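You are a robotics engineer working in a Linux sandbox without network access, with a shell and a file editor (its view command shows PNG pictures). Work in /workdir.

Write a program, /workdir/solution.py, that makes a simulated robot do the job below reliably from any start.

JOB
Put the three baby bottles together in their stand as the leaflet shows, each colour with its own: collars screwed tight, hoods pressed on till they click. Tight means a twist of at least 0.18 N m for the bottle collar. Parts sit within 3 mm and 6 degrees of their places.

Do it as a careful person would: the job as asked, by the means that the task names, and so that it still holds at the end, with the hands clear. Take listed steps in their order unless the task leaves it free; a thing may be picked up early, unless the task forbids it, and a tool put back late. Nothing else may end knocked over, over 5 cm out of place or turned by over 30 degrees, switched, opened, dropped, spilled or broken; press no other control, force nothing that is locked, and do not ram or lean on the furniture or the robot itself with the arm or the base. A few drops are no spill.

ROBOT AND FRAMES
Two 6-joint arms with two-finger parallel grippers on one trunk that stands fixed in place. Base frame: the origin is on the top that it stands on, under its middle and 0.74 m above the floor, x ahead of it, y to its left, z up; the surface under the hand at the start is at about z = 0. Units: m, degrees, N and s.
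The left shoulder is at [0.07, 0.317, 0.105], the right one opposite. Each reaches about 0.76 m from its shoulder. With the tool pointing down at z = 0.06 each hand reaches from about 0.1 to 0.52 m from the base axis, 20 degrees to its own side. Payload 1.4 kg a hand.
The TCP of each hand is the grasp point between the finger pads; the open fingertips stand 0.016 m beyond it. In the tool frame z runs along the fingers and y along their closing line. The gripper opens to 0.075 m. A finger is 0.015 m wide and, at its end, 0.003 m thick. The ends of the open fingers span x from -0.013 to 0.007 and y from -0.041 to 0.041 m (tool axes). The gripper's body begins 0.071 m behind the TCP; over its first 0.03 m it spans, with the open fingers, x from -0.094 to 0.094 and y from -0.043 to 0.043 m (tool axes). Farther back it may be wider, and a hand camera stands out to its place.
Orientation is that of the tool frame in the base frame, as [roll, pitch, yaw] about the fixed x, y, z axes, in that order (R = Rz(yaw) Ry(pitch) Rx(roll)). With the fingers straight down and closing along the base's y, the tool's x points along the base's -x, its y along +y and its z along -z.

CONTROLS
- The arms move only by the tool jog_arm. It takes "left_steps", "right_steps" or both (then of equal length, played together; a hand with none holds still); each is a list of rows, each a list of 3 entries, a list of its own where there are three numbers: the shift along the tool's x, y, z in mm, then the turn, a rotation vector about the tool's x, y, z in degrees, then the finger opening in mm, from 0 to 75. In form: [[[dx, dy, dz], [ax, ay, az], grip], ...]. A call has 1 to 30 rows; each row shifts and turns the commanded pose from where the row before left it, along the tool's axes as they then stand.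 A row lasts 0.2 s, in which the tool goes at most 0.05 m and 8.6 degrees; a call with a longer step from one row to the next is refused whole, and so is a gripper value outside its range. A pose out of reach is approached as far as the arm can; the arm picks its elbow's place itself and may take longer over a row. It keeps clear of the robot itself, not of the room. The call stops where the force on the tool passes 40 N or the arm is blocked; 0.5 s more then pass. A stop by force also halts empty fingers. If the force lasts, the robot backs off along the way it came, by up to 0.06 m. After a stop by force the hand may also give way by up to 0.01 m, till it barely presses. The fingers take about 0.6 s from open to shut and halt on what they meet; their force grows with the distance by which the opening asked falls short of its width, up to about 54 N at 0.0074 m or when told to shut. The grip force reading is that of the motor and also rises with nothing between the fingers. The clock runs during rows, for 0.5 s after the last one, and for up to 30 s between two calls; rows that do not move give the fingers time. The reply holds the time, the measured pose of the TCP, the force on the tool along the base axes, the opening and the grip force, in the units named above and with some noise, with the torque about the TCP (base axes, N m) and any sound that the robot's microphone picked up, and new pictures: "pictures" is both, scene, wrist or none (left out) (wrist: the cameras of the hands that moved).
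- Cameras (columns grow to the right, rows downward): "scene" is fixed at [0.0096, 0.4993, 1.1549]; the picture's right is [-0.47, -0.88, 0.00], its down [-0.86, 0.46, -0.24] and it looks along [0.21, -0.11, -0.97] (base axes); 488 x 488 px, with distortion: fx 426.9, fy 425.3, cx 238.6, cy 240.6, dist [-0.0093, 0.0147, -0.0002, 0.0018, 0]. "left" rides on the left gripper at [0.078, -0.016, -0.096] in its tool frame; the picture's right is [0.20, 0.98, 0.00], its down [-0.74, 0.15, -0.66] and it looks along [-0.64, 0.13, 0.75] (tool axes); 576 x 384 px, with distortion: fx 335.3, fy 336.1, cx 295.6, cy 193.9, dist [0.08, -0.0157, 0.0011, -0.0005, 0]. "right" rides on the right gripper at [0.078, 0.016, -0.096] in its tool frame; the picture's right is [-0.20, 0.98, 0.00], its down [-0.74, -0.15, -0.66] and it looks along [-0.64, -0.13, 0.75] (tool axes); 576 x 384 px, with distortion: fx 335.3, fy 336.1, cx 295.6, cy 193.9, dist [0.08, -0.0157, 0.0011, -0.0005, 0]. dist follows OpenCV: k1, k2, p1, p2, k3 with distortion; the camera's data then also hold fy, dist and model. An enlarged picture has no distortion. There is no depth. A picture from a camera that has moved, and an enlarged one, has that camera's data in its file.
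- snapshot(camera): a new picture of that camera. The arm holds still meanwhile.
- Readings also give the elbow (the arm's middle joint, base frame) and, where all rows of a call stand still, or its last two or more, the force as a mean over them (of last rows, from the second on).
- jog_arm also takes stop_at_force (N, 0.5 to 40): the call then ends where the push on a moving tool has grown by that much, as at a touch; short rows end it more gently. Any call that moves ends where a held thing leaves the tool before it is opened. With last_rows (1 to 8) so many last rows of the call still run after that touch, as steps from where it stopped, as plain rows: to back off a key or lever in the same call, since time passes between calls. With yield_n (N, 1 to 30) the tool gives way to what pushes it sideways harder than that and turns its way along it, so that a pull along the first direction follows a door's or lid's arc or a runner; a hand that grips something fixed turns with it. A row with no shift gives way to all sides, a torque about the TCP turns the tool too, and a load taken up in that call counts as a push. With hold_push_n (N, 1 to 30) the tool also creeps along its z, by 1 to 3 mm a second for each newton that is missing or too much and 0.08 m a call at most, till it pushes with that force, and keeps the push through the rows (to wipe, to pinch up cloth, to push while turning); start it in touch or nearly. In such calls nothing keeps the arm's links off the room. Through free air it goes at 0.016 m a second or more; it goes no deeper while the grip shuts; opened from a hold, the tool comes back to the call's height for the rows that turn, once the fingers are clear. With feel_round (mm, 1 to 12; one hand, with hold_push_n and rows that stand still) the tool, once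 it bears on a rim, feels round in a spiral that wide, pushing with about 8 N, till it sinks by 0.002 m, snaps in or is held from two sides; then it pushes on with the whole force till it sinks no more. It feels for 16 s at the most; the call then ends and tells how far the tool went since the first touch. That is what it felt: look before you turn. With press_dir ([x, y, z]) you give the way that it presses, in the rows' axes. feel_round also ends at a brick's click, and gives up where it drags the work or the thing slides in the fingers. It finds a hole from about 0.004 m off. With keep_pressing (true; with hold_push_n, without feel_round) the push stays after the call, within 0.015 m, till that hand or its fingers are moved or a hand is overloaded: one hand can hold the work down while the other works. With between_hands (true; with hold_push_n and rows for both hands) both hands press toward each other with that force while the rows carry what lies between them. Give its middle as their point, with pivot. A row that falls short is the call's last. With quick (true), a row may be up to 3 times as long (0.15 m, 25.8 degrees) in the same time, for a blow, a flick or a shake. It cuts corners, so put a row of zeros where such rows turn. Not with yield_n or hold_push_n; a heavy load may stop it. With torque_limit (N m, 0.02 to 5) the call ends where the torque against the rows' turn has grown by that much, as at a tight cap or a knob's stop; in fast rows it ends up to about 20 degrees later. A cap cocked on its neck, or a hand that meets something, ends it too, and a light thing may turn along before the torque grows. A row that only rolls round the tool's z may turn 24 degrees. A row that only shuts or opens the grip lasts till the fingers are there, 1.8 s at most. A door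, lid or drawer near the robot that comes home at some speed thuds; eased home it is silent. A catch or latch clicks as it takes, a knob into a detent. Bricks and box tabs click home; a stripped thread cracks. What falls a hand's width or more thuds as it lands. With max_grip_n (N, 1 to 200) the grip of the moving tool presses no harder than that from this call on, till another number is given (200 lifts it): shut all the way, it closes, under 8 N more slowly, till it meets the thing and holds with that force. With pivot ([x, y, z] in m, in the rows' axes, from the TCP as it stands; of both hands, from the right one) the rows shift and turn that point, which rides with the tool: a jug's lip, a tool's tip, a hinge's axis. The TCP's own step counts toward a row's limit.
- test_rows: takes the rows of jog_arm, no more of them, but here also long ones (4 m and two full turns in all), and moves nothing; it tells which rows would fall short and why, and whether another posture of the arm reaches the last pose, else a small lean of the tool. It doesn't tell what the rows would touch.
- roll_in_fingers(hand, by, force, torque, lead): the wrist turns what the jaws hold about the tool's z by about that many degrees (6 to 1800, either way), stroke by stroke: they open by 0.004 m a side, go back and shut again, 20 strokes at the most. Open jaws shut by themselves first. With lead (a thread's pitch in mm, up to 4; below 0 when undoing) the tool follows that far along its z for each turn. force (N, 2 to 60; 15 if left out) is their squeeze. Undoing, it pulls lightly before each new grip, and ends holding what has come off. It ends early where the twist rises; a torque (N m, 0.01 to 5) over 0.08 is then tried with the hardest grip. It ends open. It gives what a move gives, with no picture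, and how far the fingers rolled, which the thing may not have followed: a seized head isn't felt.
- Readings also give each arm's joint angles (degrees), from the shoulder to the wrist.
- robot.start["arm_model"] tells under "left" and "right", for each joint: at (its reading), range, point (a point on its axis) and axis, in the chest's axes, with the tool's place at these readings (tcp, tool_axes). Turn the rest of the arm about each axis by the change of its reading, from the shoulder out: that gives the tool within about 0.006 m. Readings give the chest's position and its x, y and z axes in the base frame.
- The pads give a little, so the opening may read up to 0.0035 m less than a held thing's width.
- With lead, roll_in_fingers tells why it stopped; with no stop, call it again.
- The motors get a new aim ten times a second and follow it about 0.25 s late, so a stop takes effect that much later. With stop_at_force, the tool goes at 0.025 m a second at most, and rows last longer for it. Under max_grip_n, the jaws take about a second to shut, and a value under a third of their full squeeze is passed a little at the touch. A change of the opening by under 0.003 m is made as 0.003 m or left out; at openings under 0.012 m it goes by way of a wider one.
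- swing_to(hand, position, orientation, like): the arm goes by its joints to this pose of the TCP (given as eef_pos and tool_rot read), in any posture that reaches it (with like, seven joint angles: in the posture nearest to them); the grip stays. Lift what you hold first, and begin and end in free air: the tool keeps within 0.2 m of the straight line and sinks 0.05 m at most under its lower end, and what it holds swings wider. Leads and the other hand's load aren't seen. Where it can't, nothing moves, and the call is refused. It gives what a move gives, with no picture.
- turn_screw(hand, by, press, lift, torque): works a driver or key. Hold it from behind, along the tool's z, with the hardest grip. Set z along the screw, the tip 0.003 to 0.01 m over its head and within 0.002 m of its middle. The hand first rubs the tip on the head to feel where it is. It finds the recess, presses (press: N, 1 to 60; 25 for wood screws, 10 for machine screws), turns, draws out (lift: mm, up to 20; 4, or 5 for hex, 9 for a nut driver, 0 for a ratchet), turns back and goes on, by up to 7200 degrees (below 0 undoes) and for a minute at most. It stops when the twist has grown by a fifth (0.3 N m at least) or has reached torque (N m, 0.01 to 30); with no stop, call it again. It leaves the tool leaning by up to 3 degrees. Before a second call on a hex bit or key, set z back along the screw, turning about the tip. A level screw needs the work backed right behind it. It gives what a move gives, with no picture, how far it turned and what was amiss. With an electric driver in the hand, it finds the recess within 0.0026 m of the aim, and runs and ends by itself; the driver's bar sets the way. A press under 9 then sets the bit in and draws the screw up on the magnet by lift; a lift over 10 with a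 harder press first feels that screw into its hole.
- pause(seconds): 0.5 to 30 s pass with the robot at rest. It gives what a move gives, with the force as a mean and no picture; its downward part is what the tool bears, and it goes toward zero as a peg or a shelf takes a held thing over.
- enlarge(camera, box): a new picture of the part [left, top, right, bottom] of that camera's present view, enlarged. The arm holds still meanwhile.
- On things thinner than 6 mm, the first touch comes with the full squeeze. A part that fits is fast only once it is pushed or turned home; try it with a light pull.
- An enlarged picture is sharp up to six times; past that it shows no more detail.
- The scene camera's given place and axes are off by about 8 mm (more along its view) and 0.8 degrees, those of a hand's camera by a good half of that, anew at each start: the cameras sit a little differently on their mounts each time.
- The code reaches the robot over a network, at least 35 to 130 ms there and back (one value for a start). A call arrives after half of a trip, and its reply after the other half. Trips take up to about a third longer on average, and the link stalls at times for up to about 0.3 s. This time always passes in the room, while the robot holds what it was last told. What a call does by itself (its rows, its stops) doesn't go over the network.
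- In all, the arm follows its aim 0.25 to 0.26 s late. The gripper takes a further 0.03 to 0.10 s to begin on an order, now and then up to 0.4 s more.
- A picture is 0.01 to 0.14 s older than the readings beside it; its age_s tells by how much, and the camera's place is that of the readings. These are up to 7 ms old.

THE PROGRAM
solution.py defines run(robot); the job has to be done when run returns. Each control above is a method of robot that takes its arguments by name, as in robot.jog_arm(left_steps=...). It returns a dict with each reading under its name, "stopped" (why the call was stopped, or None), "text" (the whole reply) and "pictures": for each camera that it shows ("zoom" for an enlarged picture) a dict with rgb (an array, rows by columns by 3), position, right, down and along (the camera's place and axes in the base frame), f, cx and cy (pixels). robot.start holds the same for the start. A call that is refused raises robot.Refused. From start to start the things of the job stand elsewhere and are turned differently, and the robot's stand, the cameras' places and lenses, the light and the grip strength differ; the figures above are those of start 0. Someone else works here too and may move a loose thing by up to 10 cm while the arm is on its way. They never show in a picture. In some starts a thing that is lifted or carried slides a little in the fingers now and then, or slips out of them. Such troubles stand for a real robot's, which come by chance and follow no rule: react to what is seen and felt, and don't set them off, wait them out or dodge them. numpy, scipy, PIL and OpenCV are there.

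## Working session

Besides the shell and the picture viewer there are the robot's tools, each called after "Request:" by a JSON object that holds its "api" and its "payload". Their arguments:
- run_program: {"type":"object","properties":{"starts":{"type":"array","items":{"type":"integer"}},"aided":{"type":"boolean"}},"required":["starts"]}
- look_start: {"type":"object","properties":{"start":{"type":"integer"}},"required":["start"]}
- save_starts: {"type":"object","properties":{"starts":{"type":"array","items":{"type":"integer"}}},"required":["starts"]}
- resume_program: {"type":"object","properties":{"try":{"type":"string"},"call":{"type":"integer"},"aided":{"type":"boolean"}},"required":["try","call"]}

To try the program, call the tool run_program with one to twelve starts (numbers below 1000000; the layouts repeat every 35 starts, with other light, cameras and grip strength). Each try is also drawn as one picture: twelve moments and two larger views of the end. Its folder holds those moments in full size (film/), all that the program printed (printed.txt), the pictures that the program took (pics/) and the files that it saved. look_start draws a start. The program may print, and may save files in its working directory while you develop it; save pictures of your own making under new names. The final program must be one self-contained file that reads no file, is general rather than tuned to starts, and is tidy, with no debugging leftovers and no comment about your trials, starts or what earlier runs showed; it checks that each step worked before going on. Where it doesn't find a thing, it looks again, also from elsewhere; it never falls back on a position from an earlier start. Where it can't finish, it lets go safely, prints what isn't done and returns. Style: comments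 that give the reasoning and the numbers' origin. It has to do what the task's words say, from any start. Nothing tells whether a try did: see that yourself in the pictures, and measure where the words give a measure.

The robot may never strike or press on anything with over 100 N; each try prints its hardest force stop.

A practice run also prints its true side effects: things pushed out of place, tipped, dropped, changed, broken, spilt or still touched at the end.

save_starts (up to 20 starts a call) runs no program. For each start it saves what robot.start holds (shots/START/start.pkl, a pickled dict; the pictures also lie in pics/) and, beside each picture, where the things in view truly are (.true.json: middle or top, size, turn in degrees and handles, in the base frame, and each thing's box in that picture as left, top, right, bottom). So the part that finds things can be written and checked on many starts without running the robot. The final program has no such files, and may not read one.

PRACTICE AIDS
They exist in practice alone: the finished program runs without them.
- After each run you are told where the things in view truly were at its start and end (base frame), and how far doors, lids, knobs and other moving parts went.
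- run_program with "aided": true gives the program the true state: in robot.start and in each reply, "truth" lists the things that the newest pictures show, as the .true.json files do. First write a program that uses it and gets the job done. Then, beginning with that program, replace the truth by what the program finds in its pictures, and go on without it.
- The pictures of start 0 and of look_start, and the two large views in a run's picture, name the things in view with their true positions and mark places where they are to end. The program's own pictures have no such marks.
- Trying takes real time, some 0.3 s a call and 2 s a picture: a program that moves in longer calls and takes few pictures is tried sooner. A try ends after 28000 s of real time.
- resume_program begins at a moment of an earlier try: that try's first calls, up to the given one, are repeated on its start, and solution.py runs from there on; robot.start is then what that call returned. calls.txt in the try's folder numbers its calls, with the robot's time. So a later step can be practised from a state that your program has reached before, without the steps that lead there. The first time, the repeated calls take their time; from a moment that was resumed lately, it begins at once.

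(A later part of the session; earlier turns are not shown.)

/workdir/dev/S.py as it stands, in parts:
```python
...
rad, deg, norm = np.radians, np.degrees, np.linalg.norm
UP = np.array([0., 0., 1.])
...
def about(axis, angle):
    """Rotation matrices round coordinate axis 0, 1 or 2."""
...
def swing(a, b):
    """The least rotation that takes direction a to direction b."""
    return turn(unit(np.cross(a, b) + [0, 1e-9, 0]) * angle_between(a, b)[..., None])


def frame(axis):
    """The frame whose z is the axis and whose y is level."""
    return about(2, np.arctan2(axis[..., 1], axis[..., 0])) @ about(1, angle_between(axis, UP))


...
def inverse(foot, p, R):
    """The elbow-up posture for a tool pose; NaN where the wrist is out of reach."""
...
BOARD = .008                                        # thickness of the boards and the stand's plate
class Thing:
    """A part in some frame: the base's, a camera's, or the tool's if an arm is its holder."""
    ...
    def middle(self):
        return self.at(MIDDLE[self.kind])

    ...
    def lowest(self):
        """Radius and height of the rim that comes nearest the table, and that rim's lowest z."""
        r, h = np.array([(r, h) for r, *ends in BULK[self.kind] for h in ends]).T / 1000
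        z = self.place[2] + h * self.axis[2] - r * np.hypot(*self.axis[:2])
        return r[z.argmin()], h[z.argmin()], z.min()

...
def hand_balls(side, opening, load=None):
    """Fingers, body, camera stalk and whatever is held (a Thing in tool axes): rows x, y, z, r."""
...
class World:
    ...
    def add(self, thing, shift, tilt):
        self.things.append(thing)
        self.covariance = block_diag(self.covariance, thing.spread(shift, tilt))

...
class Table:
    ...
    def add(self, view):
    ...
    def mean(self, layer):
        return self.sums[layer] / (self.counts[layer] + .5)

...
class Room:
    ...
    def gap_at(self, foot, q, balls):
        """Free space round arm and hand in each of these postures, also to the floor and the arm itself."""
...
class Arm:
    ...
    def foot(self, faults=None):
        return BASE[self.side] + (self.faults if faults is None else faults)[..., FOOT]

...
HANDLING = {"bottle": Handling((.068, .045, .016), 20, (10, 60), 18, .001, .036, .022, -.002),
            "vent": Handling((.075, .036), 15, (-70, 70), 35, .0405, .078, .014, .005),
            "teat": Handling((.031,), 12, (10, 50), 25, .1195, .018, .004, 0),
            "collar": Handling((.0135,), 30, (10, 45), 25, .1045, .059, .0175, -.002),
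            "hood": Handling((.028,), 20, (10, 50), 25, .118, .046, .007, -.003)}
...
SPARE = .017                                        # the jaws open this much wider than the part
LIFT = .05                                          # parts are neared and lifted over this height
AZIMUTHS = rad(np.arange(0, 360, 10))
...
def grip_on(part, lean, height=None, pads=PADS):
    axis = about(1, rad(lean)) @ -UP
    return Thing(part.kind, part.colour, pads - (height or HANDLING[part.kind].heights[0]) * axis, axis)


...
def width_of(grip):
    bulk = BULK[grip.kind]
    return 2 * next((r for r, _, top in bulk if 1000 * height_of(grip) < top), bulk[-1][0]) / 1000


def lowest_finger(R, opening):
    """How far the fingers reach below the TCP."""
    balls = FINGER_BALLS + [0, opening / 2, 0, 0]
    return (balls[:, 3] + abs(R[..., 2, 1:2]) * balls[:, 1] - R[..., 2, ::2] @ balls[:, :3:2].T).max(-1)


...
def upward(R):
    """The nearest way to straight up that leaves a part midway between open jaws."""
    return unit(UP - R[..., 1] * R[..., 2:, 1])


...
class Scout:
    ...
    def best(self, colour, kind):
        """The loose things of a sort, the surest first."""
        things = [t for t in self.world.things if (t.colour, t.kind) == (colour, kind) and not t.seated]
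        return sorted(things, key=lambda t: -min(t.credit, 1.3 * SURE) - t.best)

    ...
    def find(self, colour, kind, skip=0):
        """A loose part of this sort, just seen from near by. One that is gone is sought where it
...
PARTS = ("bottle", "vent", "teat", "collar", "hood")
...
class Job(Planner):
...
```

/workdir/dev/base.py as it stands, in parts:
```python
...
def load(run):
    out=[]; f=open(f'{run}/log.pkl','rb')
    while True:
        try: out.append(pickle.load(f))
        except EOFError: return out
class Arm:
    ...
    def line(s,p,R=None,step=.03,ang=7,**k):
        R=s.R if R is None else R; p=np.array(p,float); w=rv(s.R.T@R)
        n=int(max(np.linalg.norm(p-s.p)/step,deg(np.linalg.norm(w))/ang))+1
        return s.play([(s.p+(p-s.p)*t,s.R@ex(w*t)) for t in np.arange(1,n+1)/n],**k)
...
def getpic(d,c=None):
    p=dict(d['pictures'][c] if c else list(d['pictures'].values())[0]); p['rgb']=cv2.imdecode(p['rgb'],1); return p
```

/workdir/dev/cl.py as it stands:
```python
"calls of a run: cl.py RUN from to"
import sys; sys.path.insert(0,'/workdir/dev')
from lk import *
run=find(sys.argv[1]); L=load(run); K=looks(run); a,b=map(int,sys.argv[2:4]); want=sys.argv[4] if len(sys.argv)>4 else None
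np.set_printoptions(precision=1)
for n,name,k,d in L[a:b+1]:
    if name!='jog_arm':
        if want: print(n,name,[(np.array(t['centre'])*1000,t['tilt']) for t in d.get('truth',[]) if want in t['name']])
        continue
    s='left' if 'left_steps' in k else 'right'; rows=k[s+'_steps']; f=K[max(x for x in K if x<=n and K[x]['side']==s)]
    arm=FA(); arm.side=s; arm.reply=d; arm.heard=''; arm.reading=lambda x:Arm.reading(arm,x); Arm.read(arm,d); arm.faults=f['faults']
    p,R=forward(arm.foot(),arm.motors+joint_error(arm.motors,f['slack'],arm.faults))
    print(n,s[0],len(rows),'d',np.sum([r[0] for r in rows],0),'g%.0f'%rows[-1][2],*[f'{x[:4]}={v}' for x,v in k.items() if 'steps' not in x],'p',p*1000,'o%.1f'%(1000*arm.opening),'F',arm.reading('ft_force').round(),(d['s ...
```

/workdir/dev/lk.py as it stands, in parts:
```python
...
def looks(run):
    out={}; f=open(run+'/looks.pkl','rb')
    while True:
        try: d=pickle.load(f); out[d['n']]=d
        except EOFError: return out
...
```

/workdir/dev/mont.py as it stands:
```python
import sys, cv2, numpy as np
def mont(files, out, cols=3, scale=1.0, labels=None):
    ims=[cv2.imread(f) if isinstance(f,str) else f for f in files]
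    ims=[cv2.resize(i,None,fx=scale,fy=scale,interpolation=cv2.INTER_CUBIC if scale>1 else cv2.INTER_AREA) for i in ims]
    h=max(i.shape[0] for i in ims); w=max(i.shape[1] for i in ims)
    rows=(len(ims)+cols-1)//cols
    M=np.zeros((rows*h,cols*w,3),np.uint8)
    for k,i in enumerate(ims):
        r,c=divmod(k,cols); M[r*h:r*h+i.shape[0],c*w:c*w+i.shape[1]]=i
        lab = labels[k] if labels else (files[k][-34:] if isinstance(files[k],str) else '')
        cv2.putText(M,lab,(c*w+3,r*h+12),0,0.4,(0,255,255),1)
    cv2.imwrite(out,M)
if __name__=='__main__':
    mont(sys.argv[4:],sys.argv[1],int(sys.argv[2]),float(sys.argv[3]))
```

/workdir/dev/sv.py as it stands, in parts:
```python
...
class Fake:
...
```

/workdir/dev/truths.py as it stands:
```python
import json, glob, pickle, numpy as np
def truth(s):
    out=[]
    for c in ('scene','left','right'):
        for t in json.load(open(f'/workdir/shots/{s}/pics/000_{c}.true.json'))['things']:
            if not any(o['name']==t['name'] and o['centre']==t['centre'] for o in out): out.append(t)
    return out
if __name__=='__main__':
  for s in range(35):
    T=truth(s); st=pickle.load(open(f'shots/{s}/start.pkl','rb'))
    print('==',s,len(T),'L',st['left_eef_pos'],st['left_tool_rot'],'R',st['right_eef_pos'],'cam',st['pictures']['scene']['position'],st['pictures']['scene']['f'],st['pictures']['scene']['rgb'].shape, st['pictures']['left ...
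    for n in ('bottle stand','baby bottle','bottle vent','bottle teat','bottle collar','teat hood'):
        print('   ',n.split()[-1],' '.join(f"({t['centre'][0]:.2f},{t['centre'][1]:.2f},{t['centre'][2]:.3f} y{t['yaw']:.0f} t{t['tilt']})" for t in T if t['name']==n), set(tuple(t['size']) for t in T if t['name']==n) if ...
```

Request:
{"api": "run_program", "payload": {"starts": [2,12,5,1], "aided": true}}

```text
start 2: the program ran to its end; ended at 1380 s after 847 calls; force stops 0; side effects: none; picture: runs/022_start2/film.png
truly, at the start (base frame, m): bottle stand middle [0.374, 0.225, 0.016], turned -72.0 degrees; baby bottle middle [0.31, 0.734, 0.026], turned 2.0 degrees; bottle vent middle [0.114, 0.434, 0.012], turned 172.0 degrees; bottle teat middle [0.187, 0.473, 0.027], turned -59.0 degrees; baby bottle middle [0.565, 0.492, 0.026], turned 93.0 degrees; bottle vent middle [0.397, 0.605, 0.02], turned -7.0 degrees; bottle teat middle [0.369, 0.449, 0.027], turned 28.0 degrees; baby bottle middle [0.076, 0.549, 0.026], turned -82.0 degrees; bottle vent middle [0.291, 0.452, 0.02], turned 163.0 degrees; bottle teat middle [0.461, 0.417, 0.027], turned -118.0 degrees; bottle collar middle [0.462, -0.045, 0.022], turned -46.0 degrees; teat hood middle [0.322, -0.051, 0.032], turned -173.0 degrees; teat hood middle [0.329, 0.018, 0.032], turned 86.0 degrees; bottle collar middle [0.312, -0.23, 0.019], turned -67.0 degrees; teat hood middle [0.179, -0.166, 0.032], turned 163.0 degrees; drying board middle [0.325, -0.095, 0.004], turned -90.0 degrees
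truly, at the end (base frame, m): bottle stand middle [0.372, 0.226, 0.016], turned -73.0 degrees; baby bottle middle [0.345, 0.309, 0.064], turned -136.0 degrees; bottle teat middle [0.187, 0.473, 0.027], turned -59.0 degrees; baby bottle middle [0.372, 0.225, 0.064], turned 144.0 degrees; baby bottle middle [0.399, 0.141, 0.064], turned 105.0 degrees; bottle vent middle [0.345, 0.31, 0.091], turned 151.0 degrees; bottle collar middle [0.462, -0.045, 0.022], turned -46.0 degrees; teat hood middle [0.322, -0.051, 0.032], turned -173.0 degrees; bottle collar middle [0.372, 0.225, 0.12], turned -178.0 degrees; teat hood middle [0.372, 0.225, 0.15], turned 136.0 degrees; bottle collar middle [0.399, 0.141, 0.12], turned -46.0 degrees; teat hood middle [0.399, 0.141, 0.15], turned -166.0 degrees; drying board middle [0.325, 0.535, 0.022], turned -90.0 degrees
116 the green bottle is no longer where it was
176 the green bottle is no longer where it was
245 the green bottle is no longer where it was
END {'green': 5, 'pink': 2, 'yellow': 5} 4 troubles 16 calls 847 robot 1380 wall 1568 cpu 95

start 12: the program ran to its end; ended at 1671 s after 1130 calls; force stops 0; side effects: none; picture: runs/022_start12/film.png
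truly, at the start (base frame, m): bottle stand middle [0.35, 0.293, 0.016], turned 158.0 degrees; baby bottle middle [0.34, 0.79, 0.026], turned -174.0 degrees; bottle vent middle [0.184, 0.695, 0.012], turned -19.0 degrees; bottle teat middle [0.237, 0.478, 0.027], turned -62.0 degrees; baby bottle middle [0.617, 0.709, 0.026], turned -84.0 degrees; bottle vent middle [0.486, 0.446, 0.017], turned 133.0 degrees; bottle teat middle [0.333, 0.549, 0.027], turned -100.0 degrees; baby bottle middle [0.26, 0.699, 0.063], turned -62.0 degrees; bottle vent middle [0.417, 0.709, 0.016], turned -17.0 degrees; bottle teat middle [0.544, 0.576, 0.024], turned -74.0 degrees; bottle collar middle [0.408, -0.17, 0.022], turned 95.0 degrees; teat hood middle [0.314, -0.18, 0.032], turned -91.0 degrees; bottle collar middle [0.23, 0.002, 0.022], turned -173.0 degrees; bottle collar middle [0.344, -0.049, 0.022], turned 119.0 degrees; teat hood middle [0.198, -0.102, 0.028], turned 58.0 degrees; drying board middle [0.375, 0.585, 0.022], turned -90.0 degrees
truly, at the end (base frame, m): bottle stand middle [0.351, 0.293, 0.016], turned 158.0 degrees; baby bottle middle [0.432, 0.259, 0.064], turned 98.0 degrees; bottle vent middle [0.35, 0.294, 0.09], turned 149.0 degrees; baby bottle middle [0.35, 0.293, 0.064], turned -26.0 degrees; bottle vent middle [0.432, 0.259, 0.09], turned -7.0 degrees; bottle collar middle [0.432, 0.259, 0.12], turned 17.0 degrees; teat hood middle [0.432, 0.259, 0.15], turned -21.0 degrees; bottle collar middle [0.35, 0.293, 0.12], turned 126.0 degrees; teat hood middle [0.35, 0.293, 0.15], turned -111.0 degrees; bottle collar middle [0.269, 0.326, 0.12], turned 47.0 degrees; teat hood middle [0.269, 0.326, 0.15], turned -136.0 degrees; drying board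 middle [0.375, 0.585, 0.022], turned -90.0 degrees
END {'green': 5, 'pink': 5, 'yellow': 5} 6 troubles 0 calls 1130 robot 1671 wall 2105 cpu 92

start 5: the program ran to its end; ended at 1664 s after 1041 calls; force stops 0; side effects: none; picture: runs/022_start5/film.png
truly, at the start (base frame, m): bottle stand middle [0.416, -0.289, 0.016], turned -37.0 degrees; baby bottle middle [0.395, 0.11, 0.063], turned 78.0 degrees; bottle vent middle [0.193, 0.133, 0.012], turned -157.0 degrees; bottle teat middle [0.169, -0.017, 0.019], turned 136.0 degrees; baby bottle middle [0.512, -0.02, 0.063], turned -125.0 degrees; bottle vent middle [0.545, 0.248, 0.012], turned -85.0 degrees; bottle teat middle [0.339, 0.016, 0.027], turned 35.0 degrees; baby bottle middle [0.31, 0.111, 0.063], turned 120.0 degrees; bottle vent middle [0.415, 0.202, 0.017], turned 2.0 degrees; bottle teat middle [0.428, 0.018, 0.027], turned -90.0 degrees; bottle collar middle [0.548, -0.502, 0.019], turned -1.0 degrees; teat hood middle [0.356, -0.581, 0.032], turned -167.0 degrees; bottle collar middle [0.203, -0.607, 0.019], turned 88.0 degrees; teat hood middle [0.445, -0.566, 0.032], turned 3.0 degrees; bottle collar middle [0.399, -0.655, 0.022], turned -2.0 degrees; teat hood middle [0.198, -0.445, 0.028], turned 82.0 degrees
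truly, at the end (base frame, m): bottle stand middle [0.422, -0.286, 0.016], turned -39.0 degrees; baby bottle middle [0.354, -0.23, 0.064], turned -12.0 degrees; baby bottle middle [0.423, -0.286, 0.064], turned 20.0 degrees; bottle vent middle [0.491, -0.342, 0.09], turned 79.0 degrees; bottle collar middle [0.354, -0.23, 0.12], turned -75.0 degrees; teat hood middle [0.354, -0.23, 0.15], turned -133.0 degrees; bottle collar middle [0.423, -0.286, 0.12], turned -18.0 degrees; teat hood middle [0.423, -0.286, 0.15], turned 30.0 degrees; bottle collar middle [0.491, -0.341, 0.12], turned -164.0 degrees; teat hood middle [0.491, -0.341, 0.15], turned 154.0 degrees; drip dish middle [0.095, 0.465, 0.023], turned -90.0 degrees; drying board middle [0.055, 0.51, 0.004], turned -90.0 degrees; yellow towel middle [0.284, 0.496, 0.015], its own corners [[0.179, 0.369, 0.001], [0.37, 0.378, 0.002], [0.381, 0.619, 0.001], [0.188, 0.613, 0.001]], 33% lying open; drying board middle [0.377, -0.565, 0.004], turned -87.0 degrees
356 the hand met something on its way to the blue vent
388 the hand met something on its way to the blue vent
403 the blue vent is no longer where it was
END {'green': 5, 'pink': 5, 'yellow': 5} 6 troubles 4 calls 1041 robot 1664 wall 2086 cpu 88

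start 1: the program ran to its end; ended at 1377 s after 855 calls; force stops 0; side effects: none; picture: runs/022_start1/film.png
truly, at the start (base frame, m): bottle stand middle [0.311, -0.221, 0.016], turned -153.0 degrees; bottle teat middle [0.202, 0.136, 0.023], turned 79.0 degrees; baby bottle middle [0.455, 0.182, 0.063], turned 14.0 degrees; bottle vent middle [0.325, -0.038, 0.017], turned -119.0 degrees; bottle teat middle [0.392, 0.021, 0.027], turned 151.0 degrees; baby bottle middle [0.206, 0.277, 0.026], turned 4.0 degrees; bottle vent middle [0.465, 0.014, 0.02], turned -56.0 degrees; bottle teat middle [0.53, -0.002, 0.027], turned -52.0 degrees; bottle collar middle [0.48, -0.435, 0.022], turned -71.0 degrees; teat hood middle [0.375, -0.646, 0.032], turned 25.0 degrees; bottle collar middle [0.276, -0.575, 0.022], turned 8.0 degrees; teat hood middle [0.449, -0.54, 0.032], turned 101.0 degrees; bottle collar middle [0.4, -0.426, 0.021], turned -10.0 degrees; teat hood middle [0.185, -0.662, 0.028], turned 166.0 degrees; drying board middle [0.375, 0.085, 0.022], turned -90.0 degrees; yellow towel middle [0.284, 0.496, 0.015], its own corners [[0.179, 0.369, 0.001], [0.37, 0.378, 0.002], [0.381, 0.619, 0.001], [0.188, 0.613, 0.001]], 33% lying open
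truly, at the end (base frame, m): bottle stand middle [0.312, -0.221, 0.016], turned -153.0 degrees; baby bottle middle [0.39, -0.18, 0.064], turned -143.0 degrees; bottle vent middle [0.234, -0.261, 0.09], turned -15.0 degrees; bottle teat middle [0.39, -0.18, 0.146], turned -57.0 degrees; baby bottle middle [0.312, -0.221, 0.064], turned -178.0 degrees; bottle vent middle [0.39, -0.18, 0.09], turned 156.0 degrees; baby bottle middle [0.234, -0.261, 0.064], turned 138.0 degrees; bottle vent middle [0.312, -0.221, 0.09], turned -6.0 degrees; bottle teat middle [0.234, -0.261, 0.146], turned -85.0 degrees; bottle collar middle [0.39, -0.18, 0.12], turned -139.0 degrees; bottle collar middle [0.312, -0.221, 0.12], turned -154.0 degrees; teat hood middle [0.312, -0.221, 0.15], turned 153.0 degrees; bottle collar middle [0.234, -0.261, 0.12], turned 166.0 degrees; teat hood middle [0.234, -0.261, 0.15], turned -89.0 degrees; drip dish middle [0.095, 0.465, 0.023], turned -90.0 degrees; drying board middle [0.055, 0.51, 0.004], turned -90.0 degrees
END {'green': 5, 'pink': 5, 'yellow': 5} 6 troubles 0 calls 855 robot 1377 wall 1800 cpu 75
```

View /workdir/runs/022_start12/film.png

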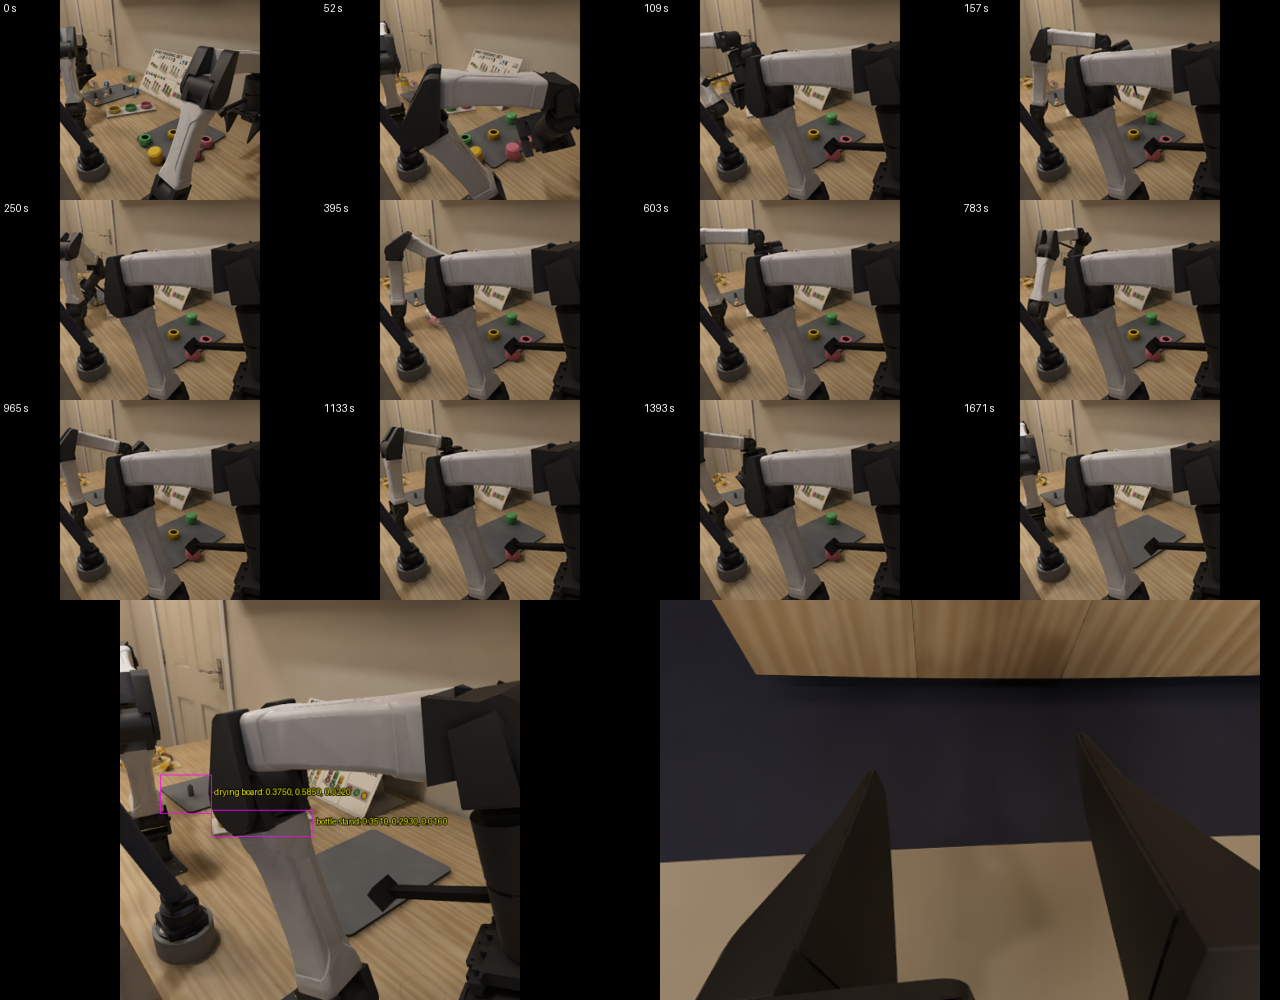

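```bash
cd /workdir; cat dev/tr.sh; dev/tr.sh 022_start2 | grep -v "turned\|  end\|  press" | cut -c1-170 | head -80
```

```text
#!/bin/bash
# tr.sh RUN [from to [width]] : without a range, only the non-look lines
f=$(ls -d /workdir/runs/*$1 | tail -1)/trace.txt
if [ -z "$2" ]; then grep -v "  look\| placed$" $f | cut -c1-150 | sed 's/ [0-9]*s\] /] /'; else awk -v a=$2 -v b=$3 '{n=substr($1,2)+0} n>=a && n<=b' $f | sed 's/ [0-9]*s\] */] /; s/look //' | cut -c1-${4:-150}; fi
[108] survey 28s cpu leaflet [ 0.51 -0.08  0.37] pegs [0.22 0.52 0.32 0.52 0.43 0.52] missing set() 18
[110] grip green bottle [0.58 0.49 0.02] axis [ 1.    0.05 -0.02] left lean 120 h 68 q [22. 46. 65. 41.  9. 17.] 1.1s
[116] trouble: the green bottle is no longer where it was
[120] grip pink bottle [0.31 0.75 0.03] axis [-0.03  1.    0.01] left lean 110 h 68 q [ 60.  47.  60.  55. -10. -30.] 1.2s
[132] set_down pink bottle
[138] let_go off [0. 0. 0.] F [0.2 1.1 2.2] stopped in row 3 (left hand): the force on the too
[143] grip yellow bottle [0.06 0.55 0.03] axis [-0.99 -0.13  0.02] left lean 50 h 68 q [123.  16. 124.  59.  35. -59.] 0.3s
[154] put yellow bottle lean 50 open 0.0513 q [-25. -11. 138.   3.   4.   3.]
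[166] let_go off [-0.13  0.15  1.12] F [0.3 0.  1.6] 
[169] sits True [-1.16  1.42  0.16] tilt 0.6
[171] grip green bottle [0.58 0.49 0.02] axis [ 1.    0.05 -0.02] left lean 120 h 68 q [22. 46. 65. 41.  9. 17.] 0.9s
[176] trouble: the green bottle is no longer where it was
[180] grip pink bottle [0.21 0.21 0.03] axis [-0. -1.  0.] left lean 55 h 68 q [-63.  15. 126.  68. -23.  18.] 0.3s
[192] put pink bottle lean 55 open 0.0516 q [  2. -40. 157.   8.   2.   1.]
[234] let_go off [-1.07  0.76 -0.83] F [-1.1 -0.8  3.5] 
[237] sits True [-0.    0.67 -0.8 ] tilt 1.7
[239] grip green bottle [0.58 0.49 0.02] axis [ 1.    0.04 -0.02] left lean 120 h 68 q [22. 46. 65. 41.  9. 17.] 1.0s
[245] trouble: the green bottle is no longer where it was
[249] grip green bottle [0.58 0.49 0.02] axis [ 1.    0.04 -0.02] left lean 120 h 68 q [22. 46. 65. 41.  9. 17.] 1.0s
[261] set_down green bottle
[268] let_go off [0. 0. 0.] F [-0.6 -0.1  3.2] stopped in row 2 (left hand): the force on the too
[273] grip green bottle [0.23 0.27 0.03] axis [ 0.38 -0.92 -0.  ] left lean 55 h 68 q [-41.  16. 125.  68. -23.  18.] 0.3s
[284] put green bottle lean 56 open 0.0513 q [-32. -18. 143.  13. -40. -36.]
[300] let_go off [ 1.04  1.41 -0.96] F [-2.1  0.4  5.7] 
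[303] sits True [0.65 1.38 1.26] tilt 1.6
[305] grip blue vent [0.4  0.59 0.02] axis [ 0.09 -0.98  0.2 ] left lean -35 h 75 q [ 28.  24. 103.  33. -39. -60.] 0.2s
[314] put blue vent lean -34 open 0.0351 q [-39.  -3. 119.  58. -34.  99.]
[328] let_go off [ 0.24 -0.08  5.69] F [-0.1  0.   1.3] 
[333] sits True [-0.16  1.04 -0.11] tilt 4.6
[335] grip blue vent [0.3  0.47 0.02] axis [0.52 0.84 0.19] left lean 70 h 75 q [ 45.  24. 100.  63.  11. -10.] 0.1s
[346] put blue vent lean 71 open 0.0356 q [  3. -58. 162.   4.   3.   1.]
[378] let_go off [-0.14  0.53  5.61] F [-0.7  0.   2.2] 
[383] sits True [-0.03 -0.6   0.08] tilt 1.3
[385] grip blue vent [0.11 0.46 0.02] axis [-0.07  0.97  0.21] left lean 60 h 75 q [ 78.  11. 122.  67.  -3. -20.] 0.2s
[394] put blue vent lean 59 open 0.0351 q [-25. -20. 140.   1.   4.   2.]
[402] let_go off [ 0.89 -0.08  6.48] F [-1.2 -0.5  1.2] 
[407] sits True [ 0.02  0.24 -1.01] tilt 1.2
[409] grip beige teat [0.37 0.45 0.02] axis [ 0.02 -0.    1.  ] left lean 25 h 31 q [ 26.   3. 121.  32.  -1.  -2.] 0.2s
[416] trouble: the grip on the beige teat failed at 10 mm
[421] grip beige teat [0.37 0.45 0.02] axis [ 0.02 -0.    1.  ] left lean 25 h 31 q [ 28.   4. 120.  34.   9.  22.] 0.1s
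[428] trouble: the grip on the beige teat failed at 8 mm
[433] grip beige teat [0.37 0.45 0.02] axis [ 0.02 -0.    1.  ] left lean 20 h 31 q [ 29.  10. 112.  46.  15.  50.] 0.1s
[443] put beige teat lean 20 open 0.0103 q [-26.  11.  84.  66.   1.   3.]
[454] let_go off [ 0.13 -0.61  0.89] F [ 2.5 -0.8  1.1] 
[457] sits True [-1.32  0.5   0.58] tilt 0.9
[459] trouble: no grip on the beige teat
[462] trouble: no grip on the beige teat
[465] grip beige teat [0.46 0.42 0.02] axis [ 0.01 -0.    1.  ] left lean 25 h 31 q [ 17.  18. 104.  34.   4.   9.] 0.1s
[474] put beige teat lean 26 open 0.01 q [-15.  -7. 103.  57.  -2.  -4.]
[491] let_go off [1.2  0.37 0.88] F [ 1.4 -0.3  1.5] 
[494] sits True [-1.08 -0.08  1.39] tilt 0.9
[496] trouble: no grip on the beige teat
[499] trouble: no grip on the beige teat
[502] trouble: no grip on the beige teat
[515] trouble: no grip on the beige teat
[518] trouble: no grip on the beige teat
[521] trouble: no grip on the beige teat
[524] trouble: no grip on the beige teat
[533] trouble: no grip on the beige teat
[536] grip green collar [ 0.19 -0.04  0.03] axis [0.   0.01 1.  ] left lean 25 h 14 q [-71.   9. 119.  27.   1.   2.] 0.2s
[546] put green collar lean 26 open 0.051 q [-15.  -7. 111.  50.  -1.  -1.]
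[555] let_go off [-0.03 -0.25  0.07] F [ 1.7 -0.3  4.9] 
[558] sits True [-0.06 -0.17  0.8 ] tilt 1.1
[561] grip yellow collar [ 0.31 -0.23  0.02] axis [ 0.01 -0.21  0.98] right lean 40 h 14 q [ 25.   3. 126.  55.  28. 103.] 0.1s
[572] put yellow collar lean 42 open 0.0508 q [52. 34. 67. 36.  2.  2.]
[604] let_go off [-1.16 -2.5   0.6 ] F [2.2 2.6 3. ] 
[607] sits True [-1.63 -0.13  0.91] tilt 2.4
[607] stroke left 10 [420. 340. 260.]
[683] green collar tight
[683] stroke left 15 [410. 330. 250.]
[761] yellow collar tight
[763] grip green hood [0.33 0.02 0.03] axis [0.02 0.   1.  ] left lean 25 h 28 q [-45.  14. 109.  35.  11.  21.] 0.2s
[775] put green hood lean 25 open 0.0513 q [-14.  -5. 103.  58.   3.   6.]
[790] let_go off [ 0.52 -1.1  -0.77] F [-2.3  1.3  7.4] 
[793] sits True [-0.59  0.54  1.09] tilt 2.1
[796] grip yellow hood [ 0.18 -0.16  0.04] axis [0.02 0.   1.  ] left lean 25 h 28 q [-77.  33.  81.  41.   1.  -1.] 0.2s
[809] put yellow hood lean 25 open 0.051 q [-24.   8.  90.  60.  11.  25.]
[817] let_go off [ 0.32 -0.72  0.44] F [0.9 0.2 4.9] 
[820] sits True [-1.45  0.46  1.54] tilt 2.3
[833] green hood clicked
```

```bash
cd /workdir; dev/tr.sh 022_start2 109 116; dev/tr.sh 022_start2 239 256;  python3 dev/lk.py 022_start2 110 112 114 251 -n 2; python3 - <<'E'
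import sys; sys.path.insert(0,'/workdir/dev')
from base import *
for s in (1,2,5,12):
  L=load(f'runs/022_start{s}'); last=None
  for n,name,k,d in L[1:]:
    if name=='jog_arm':
        side='left' if 'left_steps' in k else 'right'; g=k[side+'_steps'][-1][2]
        if abs(g-9.5)<.1:
            if last!=n-1 and last!=n-2: print('\n',s,n,end=' '); c=0
            last=n; c+=1
            if c<6: print(f"{1000*d[side+'_opening']:.1f}/{d[side+'_gripper_force']:.0f}",end=' ')
E
```

```text
[110] l  inspect<find bv93/4 gb90/10
[110] grip green bottle [0.58 0.49 0.02] axis [ 1.    0.05 -0.02] left lean 120 h 68 q [22. 46. 65. 41.  9. 17.] 1.1s
[112] l  check<pick gb86/10 e(-0.6,-1.1,-5.0) t91/90
[116] l  check<pick gb49/7! e(-0.6,-1.1,-5.0) t91/90
[116] trouble: the green bottle is no longer where it was
[239] l  inspect<find bt92/5 gb88/10
[239] grip green bottle [0.58 0.49 0.02] axis [ 1.    0.04 -0.02] left lean 120 h 68 q [22. 46. 65. 41.  9. 17.] 1.0s
[241] l  check<pick gb91/10 e(0.0,-1.0,-4.9) t91/90
[245] l  check<pick gb46/6! e(0.0,-1.0,-4.9) t91/90
[245] trouble: the green bottle is no longer where it was
[249] l  inspect<find bt84/10 gb86/10 e(0.0,-1.0,-4.9) t91/90
[249] grip green bottle [0.58 0.49 0.02] axis [ 1.    0.04 -0.02] left lean 120 h 68 q [22. 46. 65. 41.  9. 17.] 1.0s
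[251] l  check<pick gb85/10 e(0.0,-1.0,-4.9) t91/90
[255] l  check<pick gb43/5? e(0.0,-1.0,-4.9) t91/90

 1 324 10.2/7 10.2/6 10.2/6 10.2/5 10.2/5 
 1 351 10.5/6 10.5/6 10.5/6 10.5/5 10.2/6 
 1 372 9.9/6 9.9/6 9.9/5 9.9/6 9.9/5 
 2 415 7.3/43 9.7/6 9.7/7 
 2 428 7.6/30 10.0/6 
 2 441 10.3/5 10.3/5 10.3/5 10.3/5 10.3/5 
 2 472 10.3/7 10.0/5 10.0/5 10.0/5 10.0/5 
 5 453 9.9/8 9.9/8 9.9/8 9.9/8 9.9/8 
 5 481 10.4/7 10.2/7 10.0/7 10.0/6 10.0/7 
 5 514 9.9/8 9.9/8 9.9/8 9.9/8 9.9/8 
 12 447 10.1/6 10.0/5 10.0/6 10.0/5 10.0/5 
 12 476 10.2/7 9.9/6 9.9/6 9.9/6 9.9/6 
 12 522 10.4/6 10.1/5 10.1/5 10.1/5 10.1/5 
```

View /workdir/v/a.png

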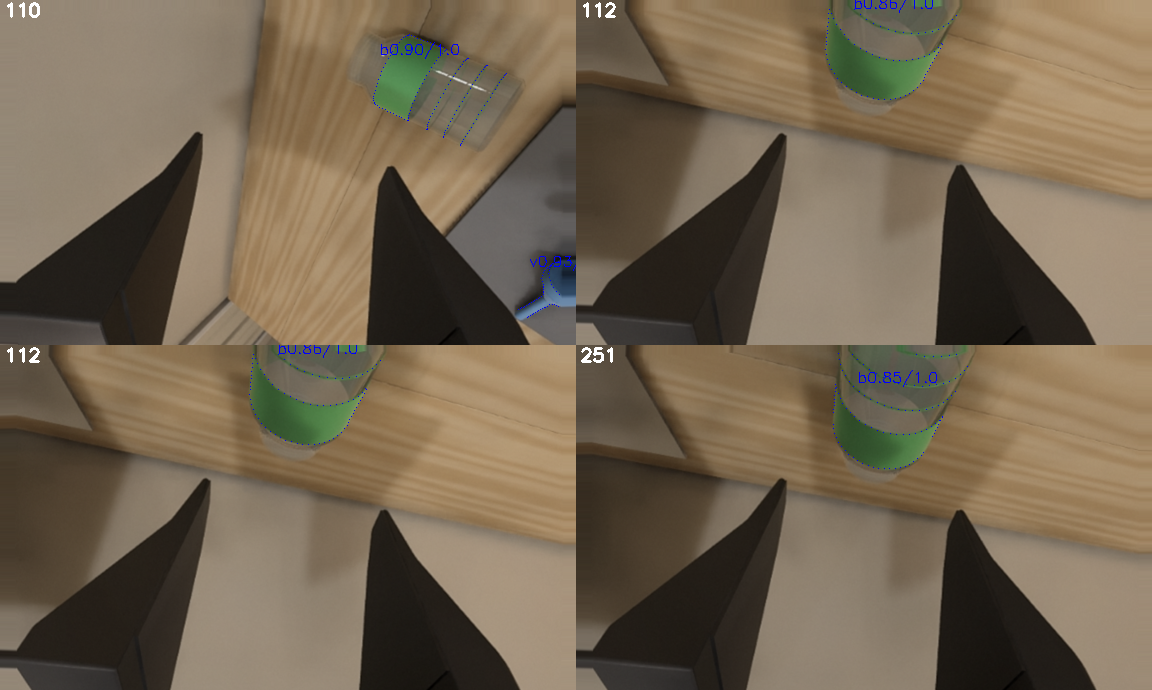

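```bash
cd /workdir; cat >> dev/plan.py <<'E'
def job_at(run,n=None):
    "the job's world as the run knew it after call n"
    from lk import looks,find
    run=find(run); T=pickle.load(open(run+'/table.pkl','rb')); f=open(run+'/log.pkl','rb'); st=pickle.load(f)[3]; st['pictures']={c:getpic(st,c) for c in st['pictures']}
    lo=S.lookouts; S.lookouts=lambda a:None; j=Job(Fake(st)); S.lookouts=lo; K=looks(run); n=n or max(K)
    for k in sorted(K):
        if k<=n: d=K[k]; j.arms[d['side']=='right'].faults=d['faults']
    for x,h,seated,cr in d['things']:
        t=Thing(*x); t.seated,t.credit,t.holder=seated,cr,h and j.arms[h=='right']; j.world.add(t,.001,.01)
    for t in j.world.things:
        if t.kind=='ring' and t.seated: j.stacks[t.colour]=[t]+sorted([o for o in j.world.things if o.seated and o.kind!='ring' and norm((o.place-t.place)[:2])<.02],key=lambda o:PARTS.index(o.kind))
    j.leaflet,j.pegs,j.floor=T['leaflet'],T['pegs'],BOARD; j.wall=min(np.mean([s[0].place[1] for s in j.stacks.values()])-.75,-.6)
    j.table.counts[:]=5; j.table.sums[:]=5.5*np.array(T['means']); return j
def why(j,t,arm):
    room=j.room(arm,[t])
    for h in HANDLING[t.kind].heights:
      rows=[]
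      for lean in range(-145,146,5):
        g=grip_on(t,lean,h); R=frame(t.axis)@about(2,AZIMUTHS)@swing(g.axis,UP); p=t.place-R@g.place
        q=[inverse(arm.foot(),p+l*upward(R),R) for l in(0,LIFT)]; lw=deg(np.minimum(*map(arm.leeway,q))); op=width_of(g)+SPARE
        for i in np.nonzero((lw>0)&(abs(R[:,2,1])<.6))[0]:
            gap=[1000*room.gap_at(arm.foot(),qq[i:i+1],hand_balls(arm.side,op,l))[0] for qq,l in zip(q,(None,g))]; dig=1000*(p[i,2]-lowest_finger(R[i],op)-t.lowest()[2])
            rows.append((min(lw[i]/10,min(gap)/15,(dig+6)/6,(.6-abs(R[i,2,1]))/.15),lean,lw[i],*gap,dig,R[i,2,1],*deg(q[0][i])))
      for r in sorted(rows)[-3:]: print(arm.side,h,'score lean leeway gaps dig level q',np.array(r).round(1))
E
cat > /tmp/c.py <<'E'
import sys; sys.path.insert(0,'/workdir/dev')
from plan import *
j=job_at('022_start2',500); t=[t for t in j.best('beige','teat')][0]; print(t.place,t.axis,j.pegs,[(o.kind,o.middle()) for o in j.world.things if norm(o.middle()-t.middle())<.15])
for a in j.arms: why(j,t,a)
E
python3 /tmp/c.py; dev/tr.sh 022_start2 192 234 | head -14;  python3 dev/cl.py 022_start2 193 216 | cut -c1-150
```

```text
[0.54 0.17 0.02] [ 0.35 -0.24  0.91] [[0.22 0.52]
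 [0.32 0.52]
 [0.43 0.52]] [('ring', array([0.4 , 0.14, 0.02])), ('teat', array([0.54, 0.17, 0.03]))]
left 0.031 score lean leeway gaps dig level q [ -1.1  80.   56.2 -16.5  -4.   22.6   0.1 -19.2  18.1 118.5 -13.1  -7.    5.3]
left 0.031 score lean leeway gaps dig level q [ -0.9  45.   23.4 -14.1  -2.8  21.7   0.2 -21.3  42.3  63.7  53.8 -16.6  -8.9]
left 0.031 score lean leeway gaps dig level q [ -0.9  40.    1.9 -13.9  -2.8  22.    0.2 -20.9  49.   51.2  64.7 -15.6  -9.9]
right 0.031 score lean leeway gaps dig level q [ -1.4  65.   25.1 -21.4 -11.2  19.3   0.4  42.2  56.   55.8  13.3   2.7  28.4]
right 0.031 score lean leeway gaps dig level q [ -1.4  90.   51.8 -21.4 -19.7  21.2   0.3  49.   52.6  77.7 -22.1  29.6  28.9]
right 0.031 score lean leeway gaps dig level q [ -1.1  70.    2.7 -16.9 -17.2  20.5   0.3  47.2  64.9  35.4  32.2  24.6  41. ]
[192] l  watch<pick pb*99/8 e(1.7,1.2,3.7) t89/89 pr87/9 yr91/3 gr94/10 yb84/5
[192] put pink bottle lean 55 open 0.0516 q [  2. -40. 157.   8.   2.   1.]
[194] l  watch<line_up pb*98/8 e(2.0,1.3,-0.7) t3/1 bt77/10 bt58/10 gb74/9
[199] l  watch<line_up pb*97/8 e(2.2,1.0,-0.6) t1/1 bt82/10 bt59/10 gb74/7
[204] l  watch<line_up pb*97/8 e(2.2,0.8,-0.3) t1/1 bt83/10 bt61/10 gb73/7
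[209] l  watch<line_up pb*97/8 e(2.5,0.9,-0.9) t0/2 bt81/10 bt61/10 gb77/8
[214] l  watch<line_up pb*96/8 e(2.6,1.0,-1.2) t1/1 bt87/10 bt59/10 gb70/7
[219] l  watch<line_up pb*97/8 e(1.8,0.7,-1.1) t1/1 bt82/10 bt59/10 gb70/7
[224] l  watch<line_up pb*97/8 e(2.2,-0.0,-1.0) t1/1 bt83/10 bt61/10 gb72/7
[229] l  watch<line_up pb*98/8 e(2.3,0.8,-1.3) t1/1 bt86/10 bt59/10 gb70/7
[234] let_go off [-1.07  0.76 -0.83] F [-1.1 -0.8  3.5] 
193 l 20 d [-50.2 214.4  -3.3] g0 p [334.4 312.  134.4] o51.6 F [-0. -0.  2.]  
195 l 3 d [14.3 -1.7 11.7] g0 p [337.2 309.4 115.1] o51.6 F [2. 0. 0.]  
196 l 2 d [ 1.2 -0.1  0.8] g0 p [337.5 308.8 112.7] o51.6 F [-1.  0. -1.]  
197 l 2 d [-1.7  0.  -1.2] g0 p [338.  309.6 115.9] o51.6 F [0. 0. 0.]  
198 l 2 d [ 1.8 -0.5  1.3] g0 p [337.1 308.  112.8] o51.6 F [-1.  1.  0.]  
200 l 2 d [0.3 0.4 0.4] g0 p [337.4 311.2 111.8] o51.6 F [-0. -1.  0.]  
201 l 2 d [-1.7  0.3 -1.2] g0 p [337.4 309.6 114.3] o51.6 F [2. 1. 0.]  
202 l 2 d [ 2.4 -0.8  1.7] g0 p [338.1 310.6 111.8] o51.6 F [ 0.  0. -1.]  
203 l 2 d [-1.9  0.1 -1.8] g0 p [338.3 310.5 113.7] o51.6 F [ 1. -0. -1.]  
205 l 2 d [-1.1  0.2 -0.6] g0 p [338.1 310.3 115.4] o51.6 F [-0. -0.  0.]  
206 l 2 d [ 2.  -0.1  1.3] g0 p [337.4 309.2 114.1] o51.6 F [-0.  1.  0.]  
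207 l 2 d [ 0.8 -0.3  0.8] g0 p [338.3 308.4 112.5] o51.6 F [-2.  0. -1.]  
208 l 2 d [-1.8  0.4 -1.6] g0 p [338.4 307.9 115.6] o51.6 F [ 1.  0. -1.]  
210 l 2 d [10.1 -0.1  6.2] g0 p [336.7 310.4 103.1] o51.6 F [ 0. -1.  0.]  
211 l 2 d [-1.1  0.2 -0.7] g0 p [337.7 310.8 104.1] o51.6 F [ 1. -0. -0.]  
212 l 2 d [-0.5  0.9 -0.4] g0 p [337.4 310.3 103.8] o51.6 F [2. 1. 1.]  
213 l 2 d [ 0.3 -1.3  0.2] g0 p [337.5 310.6 104.2] o51.6 F [-1. -1. -1.]  
215 l 2 d [ 1.  -0.1  0.6] g0 p [337.6 309.6 103.6] o51.6 F [0. 0. 0.]  
216 l 2 d [-0.4 -0.6 -0.2] g0 p [337.5 308.9 104.2] o51.6 F [ 1.  1. -0.]  
```

```bash
cd /workdir; cat > /tmp/c.py <<'E'
import sys; sys.path.insert(0,'/workdir/dev')
from sv import *
def plays(run):
    f=open(run+'/plays.pkl','rb'); o=[]
    while True:
        try: o.append(pickle.load(f))
        except EOFError: return o
P=[p for s in (1,2,5,12) for p in plays(f'runs/022_start{s}') if p['by']=='slide' and p['ok'] and not p['k'].get('stop_at_force') and abs(p['aim1']-p['aim0']).max()<rad(2)]
print(len(P)); W=400; im=np.full((2*W,3*W,3),255,np.uint8)
for j in range(6):
    ox,oy=j%3*W+W//2,j//3*W+W//2; k=W/2/(0.8 if j<3 else 2.)
    cv2.line(im,(ox-W//2,oy),(ox+W//2,oy),(200,)*3); cv2.line(im,(ox,oy-W//2),(ox,oy+W//2),(200,)*3); cv2.line(im,(ox-W//2,oy+W//2),(ox+W//2,oy-W//2),(200,)*3)
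    for p in P:
        lag=deg(p['aim1']-p['m0'])[j]; dm=deg(p['m1']-p['m0'])[j]; da=deg(p['aim1']-p['aim0'])[j]
        if max(abs(da),abs(dm))*k<W/2: cv2.circle(im,(int(ox+k*da),int(oy-k*dm)),1,(0,0,255) if deg(p['aim0']-p['m0'])[j]*da<0 else (255,0,0),-1)
cv2.imwrite('v/a.png',im)
E
python3 /tmp/c.py; grep -n "beige teat\[" runs/022_start2/trace.txt | cut -c1-170 | head -20
```

```text
916
1:[16 34s]   look l 6   +beige teat[0.48 0.4  0.02] +green collar[ 0.19 -0.04  0.04] +pink hood[ 0.32 -0.07  0.05] +pink ring[0.36 0.3  0.02] +yellow ring[0.42 0.12 0.03]
12:[29 65s]   look r   gc89/7 ph100/3 pr73/10 yr90/10 gh88/3 gr90/9 bt87/10 +beige teat[0.37 0.45 0.01] +beige teat[0.56 0.17 0.02] +blue vent[0.3  0.47 0.02]
25:[56 126s]   look l  survey ph94/5 gh87/6 pc81/10 bt57/5 +beige teat[ 0.72 -0.11  0.01]
46:[98 221s]   look l  survey yr71/10 gr79/8 bt63/10 +beige teat[ 0.75 -0.01  0.01]
116:[271 487s]   look l  set_down gc86/10 ph84/8 pr89/4 yr85/4 gh93/10 gr88/9 pc85/10 yh89/6 bt73/7 yb87/5 pb80/6 gb81/10 e(0.2,2.2,2.9) t90/90 +beige teat[0.57 0.15 0.02
223:[502 810s]   look l  inspect<find yr57/4 gh82/4 pc92/5 bt58/10 bt81/10 bt78/6 +beige teat[ 0.72 -0.    0.01]
225:[505 815s]   look l  inspect<find pc91/7 bt35/10! +beige teat[ 0.74 -0.    0.02] -beige teat
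226:[507 817s]   look l  inspect<find bt45/10! +beige teat[ 0.7  -0.07  0.01] +beige teat[ 0.72  0.1  -0.01] -beige teat
227:[509 824s]   look l  inspect<find bt70/6 bt15/10! +beige teat[0.73 0.05 0.02] -beige teat
236:[524 849s]   look l  inspect<find yr60/4 gh80/4 pc92/5 bt62/10 bt80/10 bt78/6 +beige teat[ 0.72 -0.    0.01]
238:[527 854s]   look l  inspect<find pc91/7 bt38/10! +beige teat[ 0.74 -0.    0.02] -beige teat
239:[529 856s]   look l  inspect<find bt47/5? bt25/10! +beige teat[0.75 0.29 0.02] -beige teat
```

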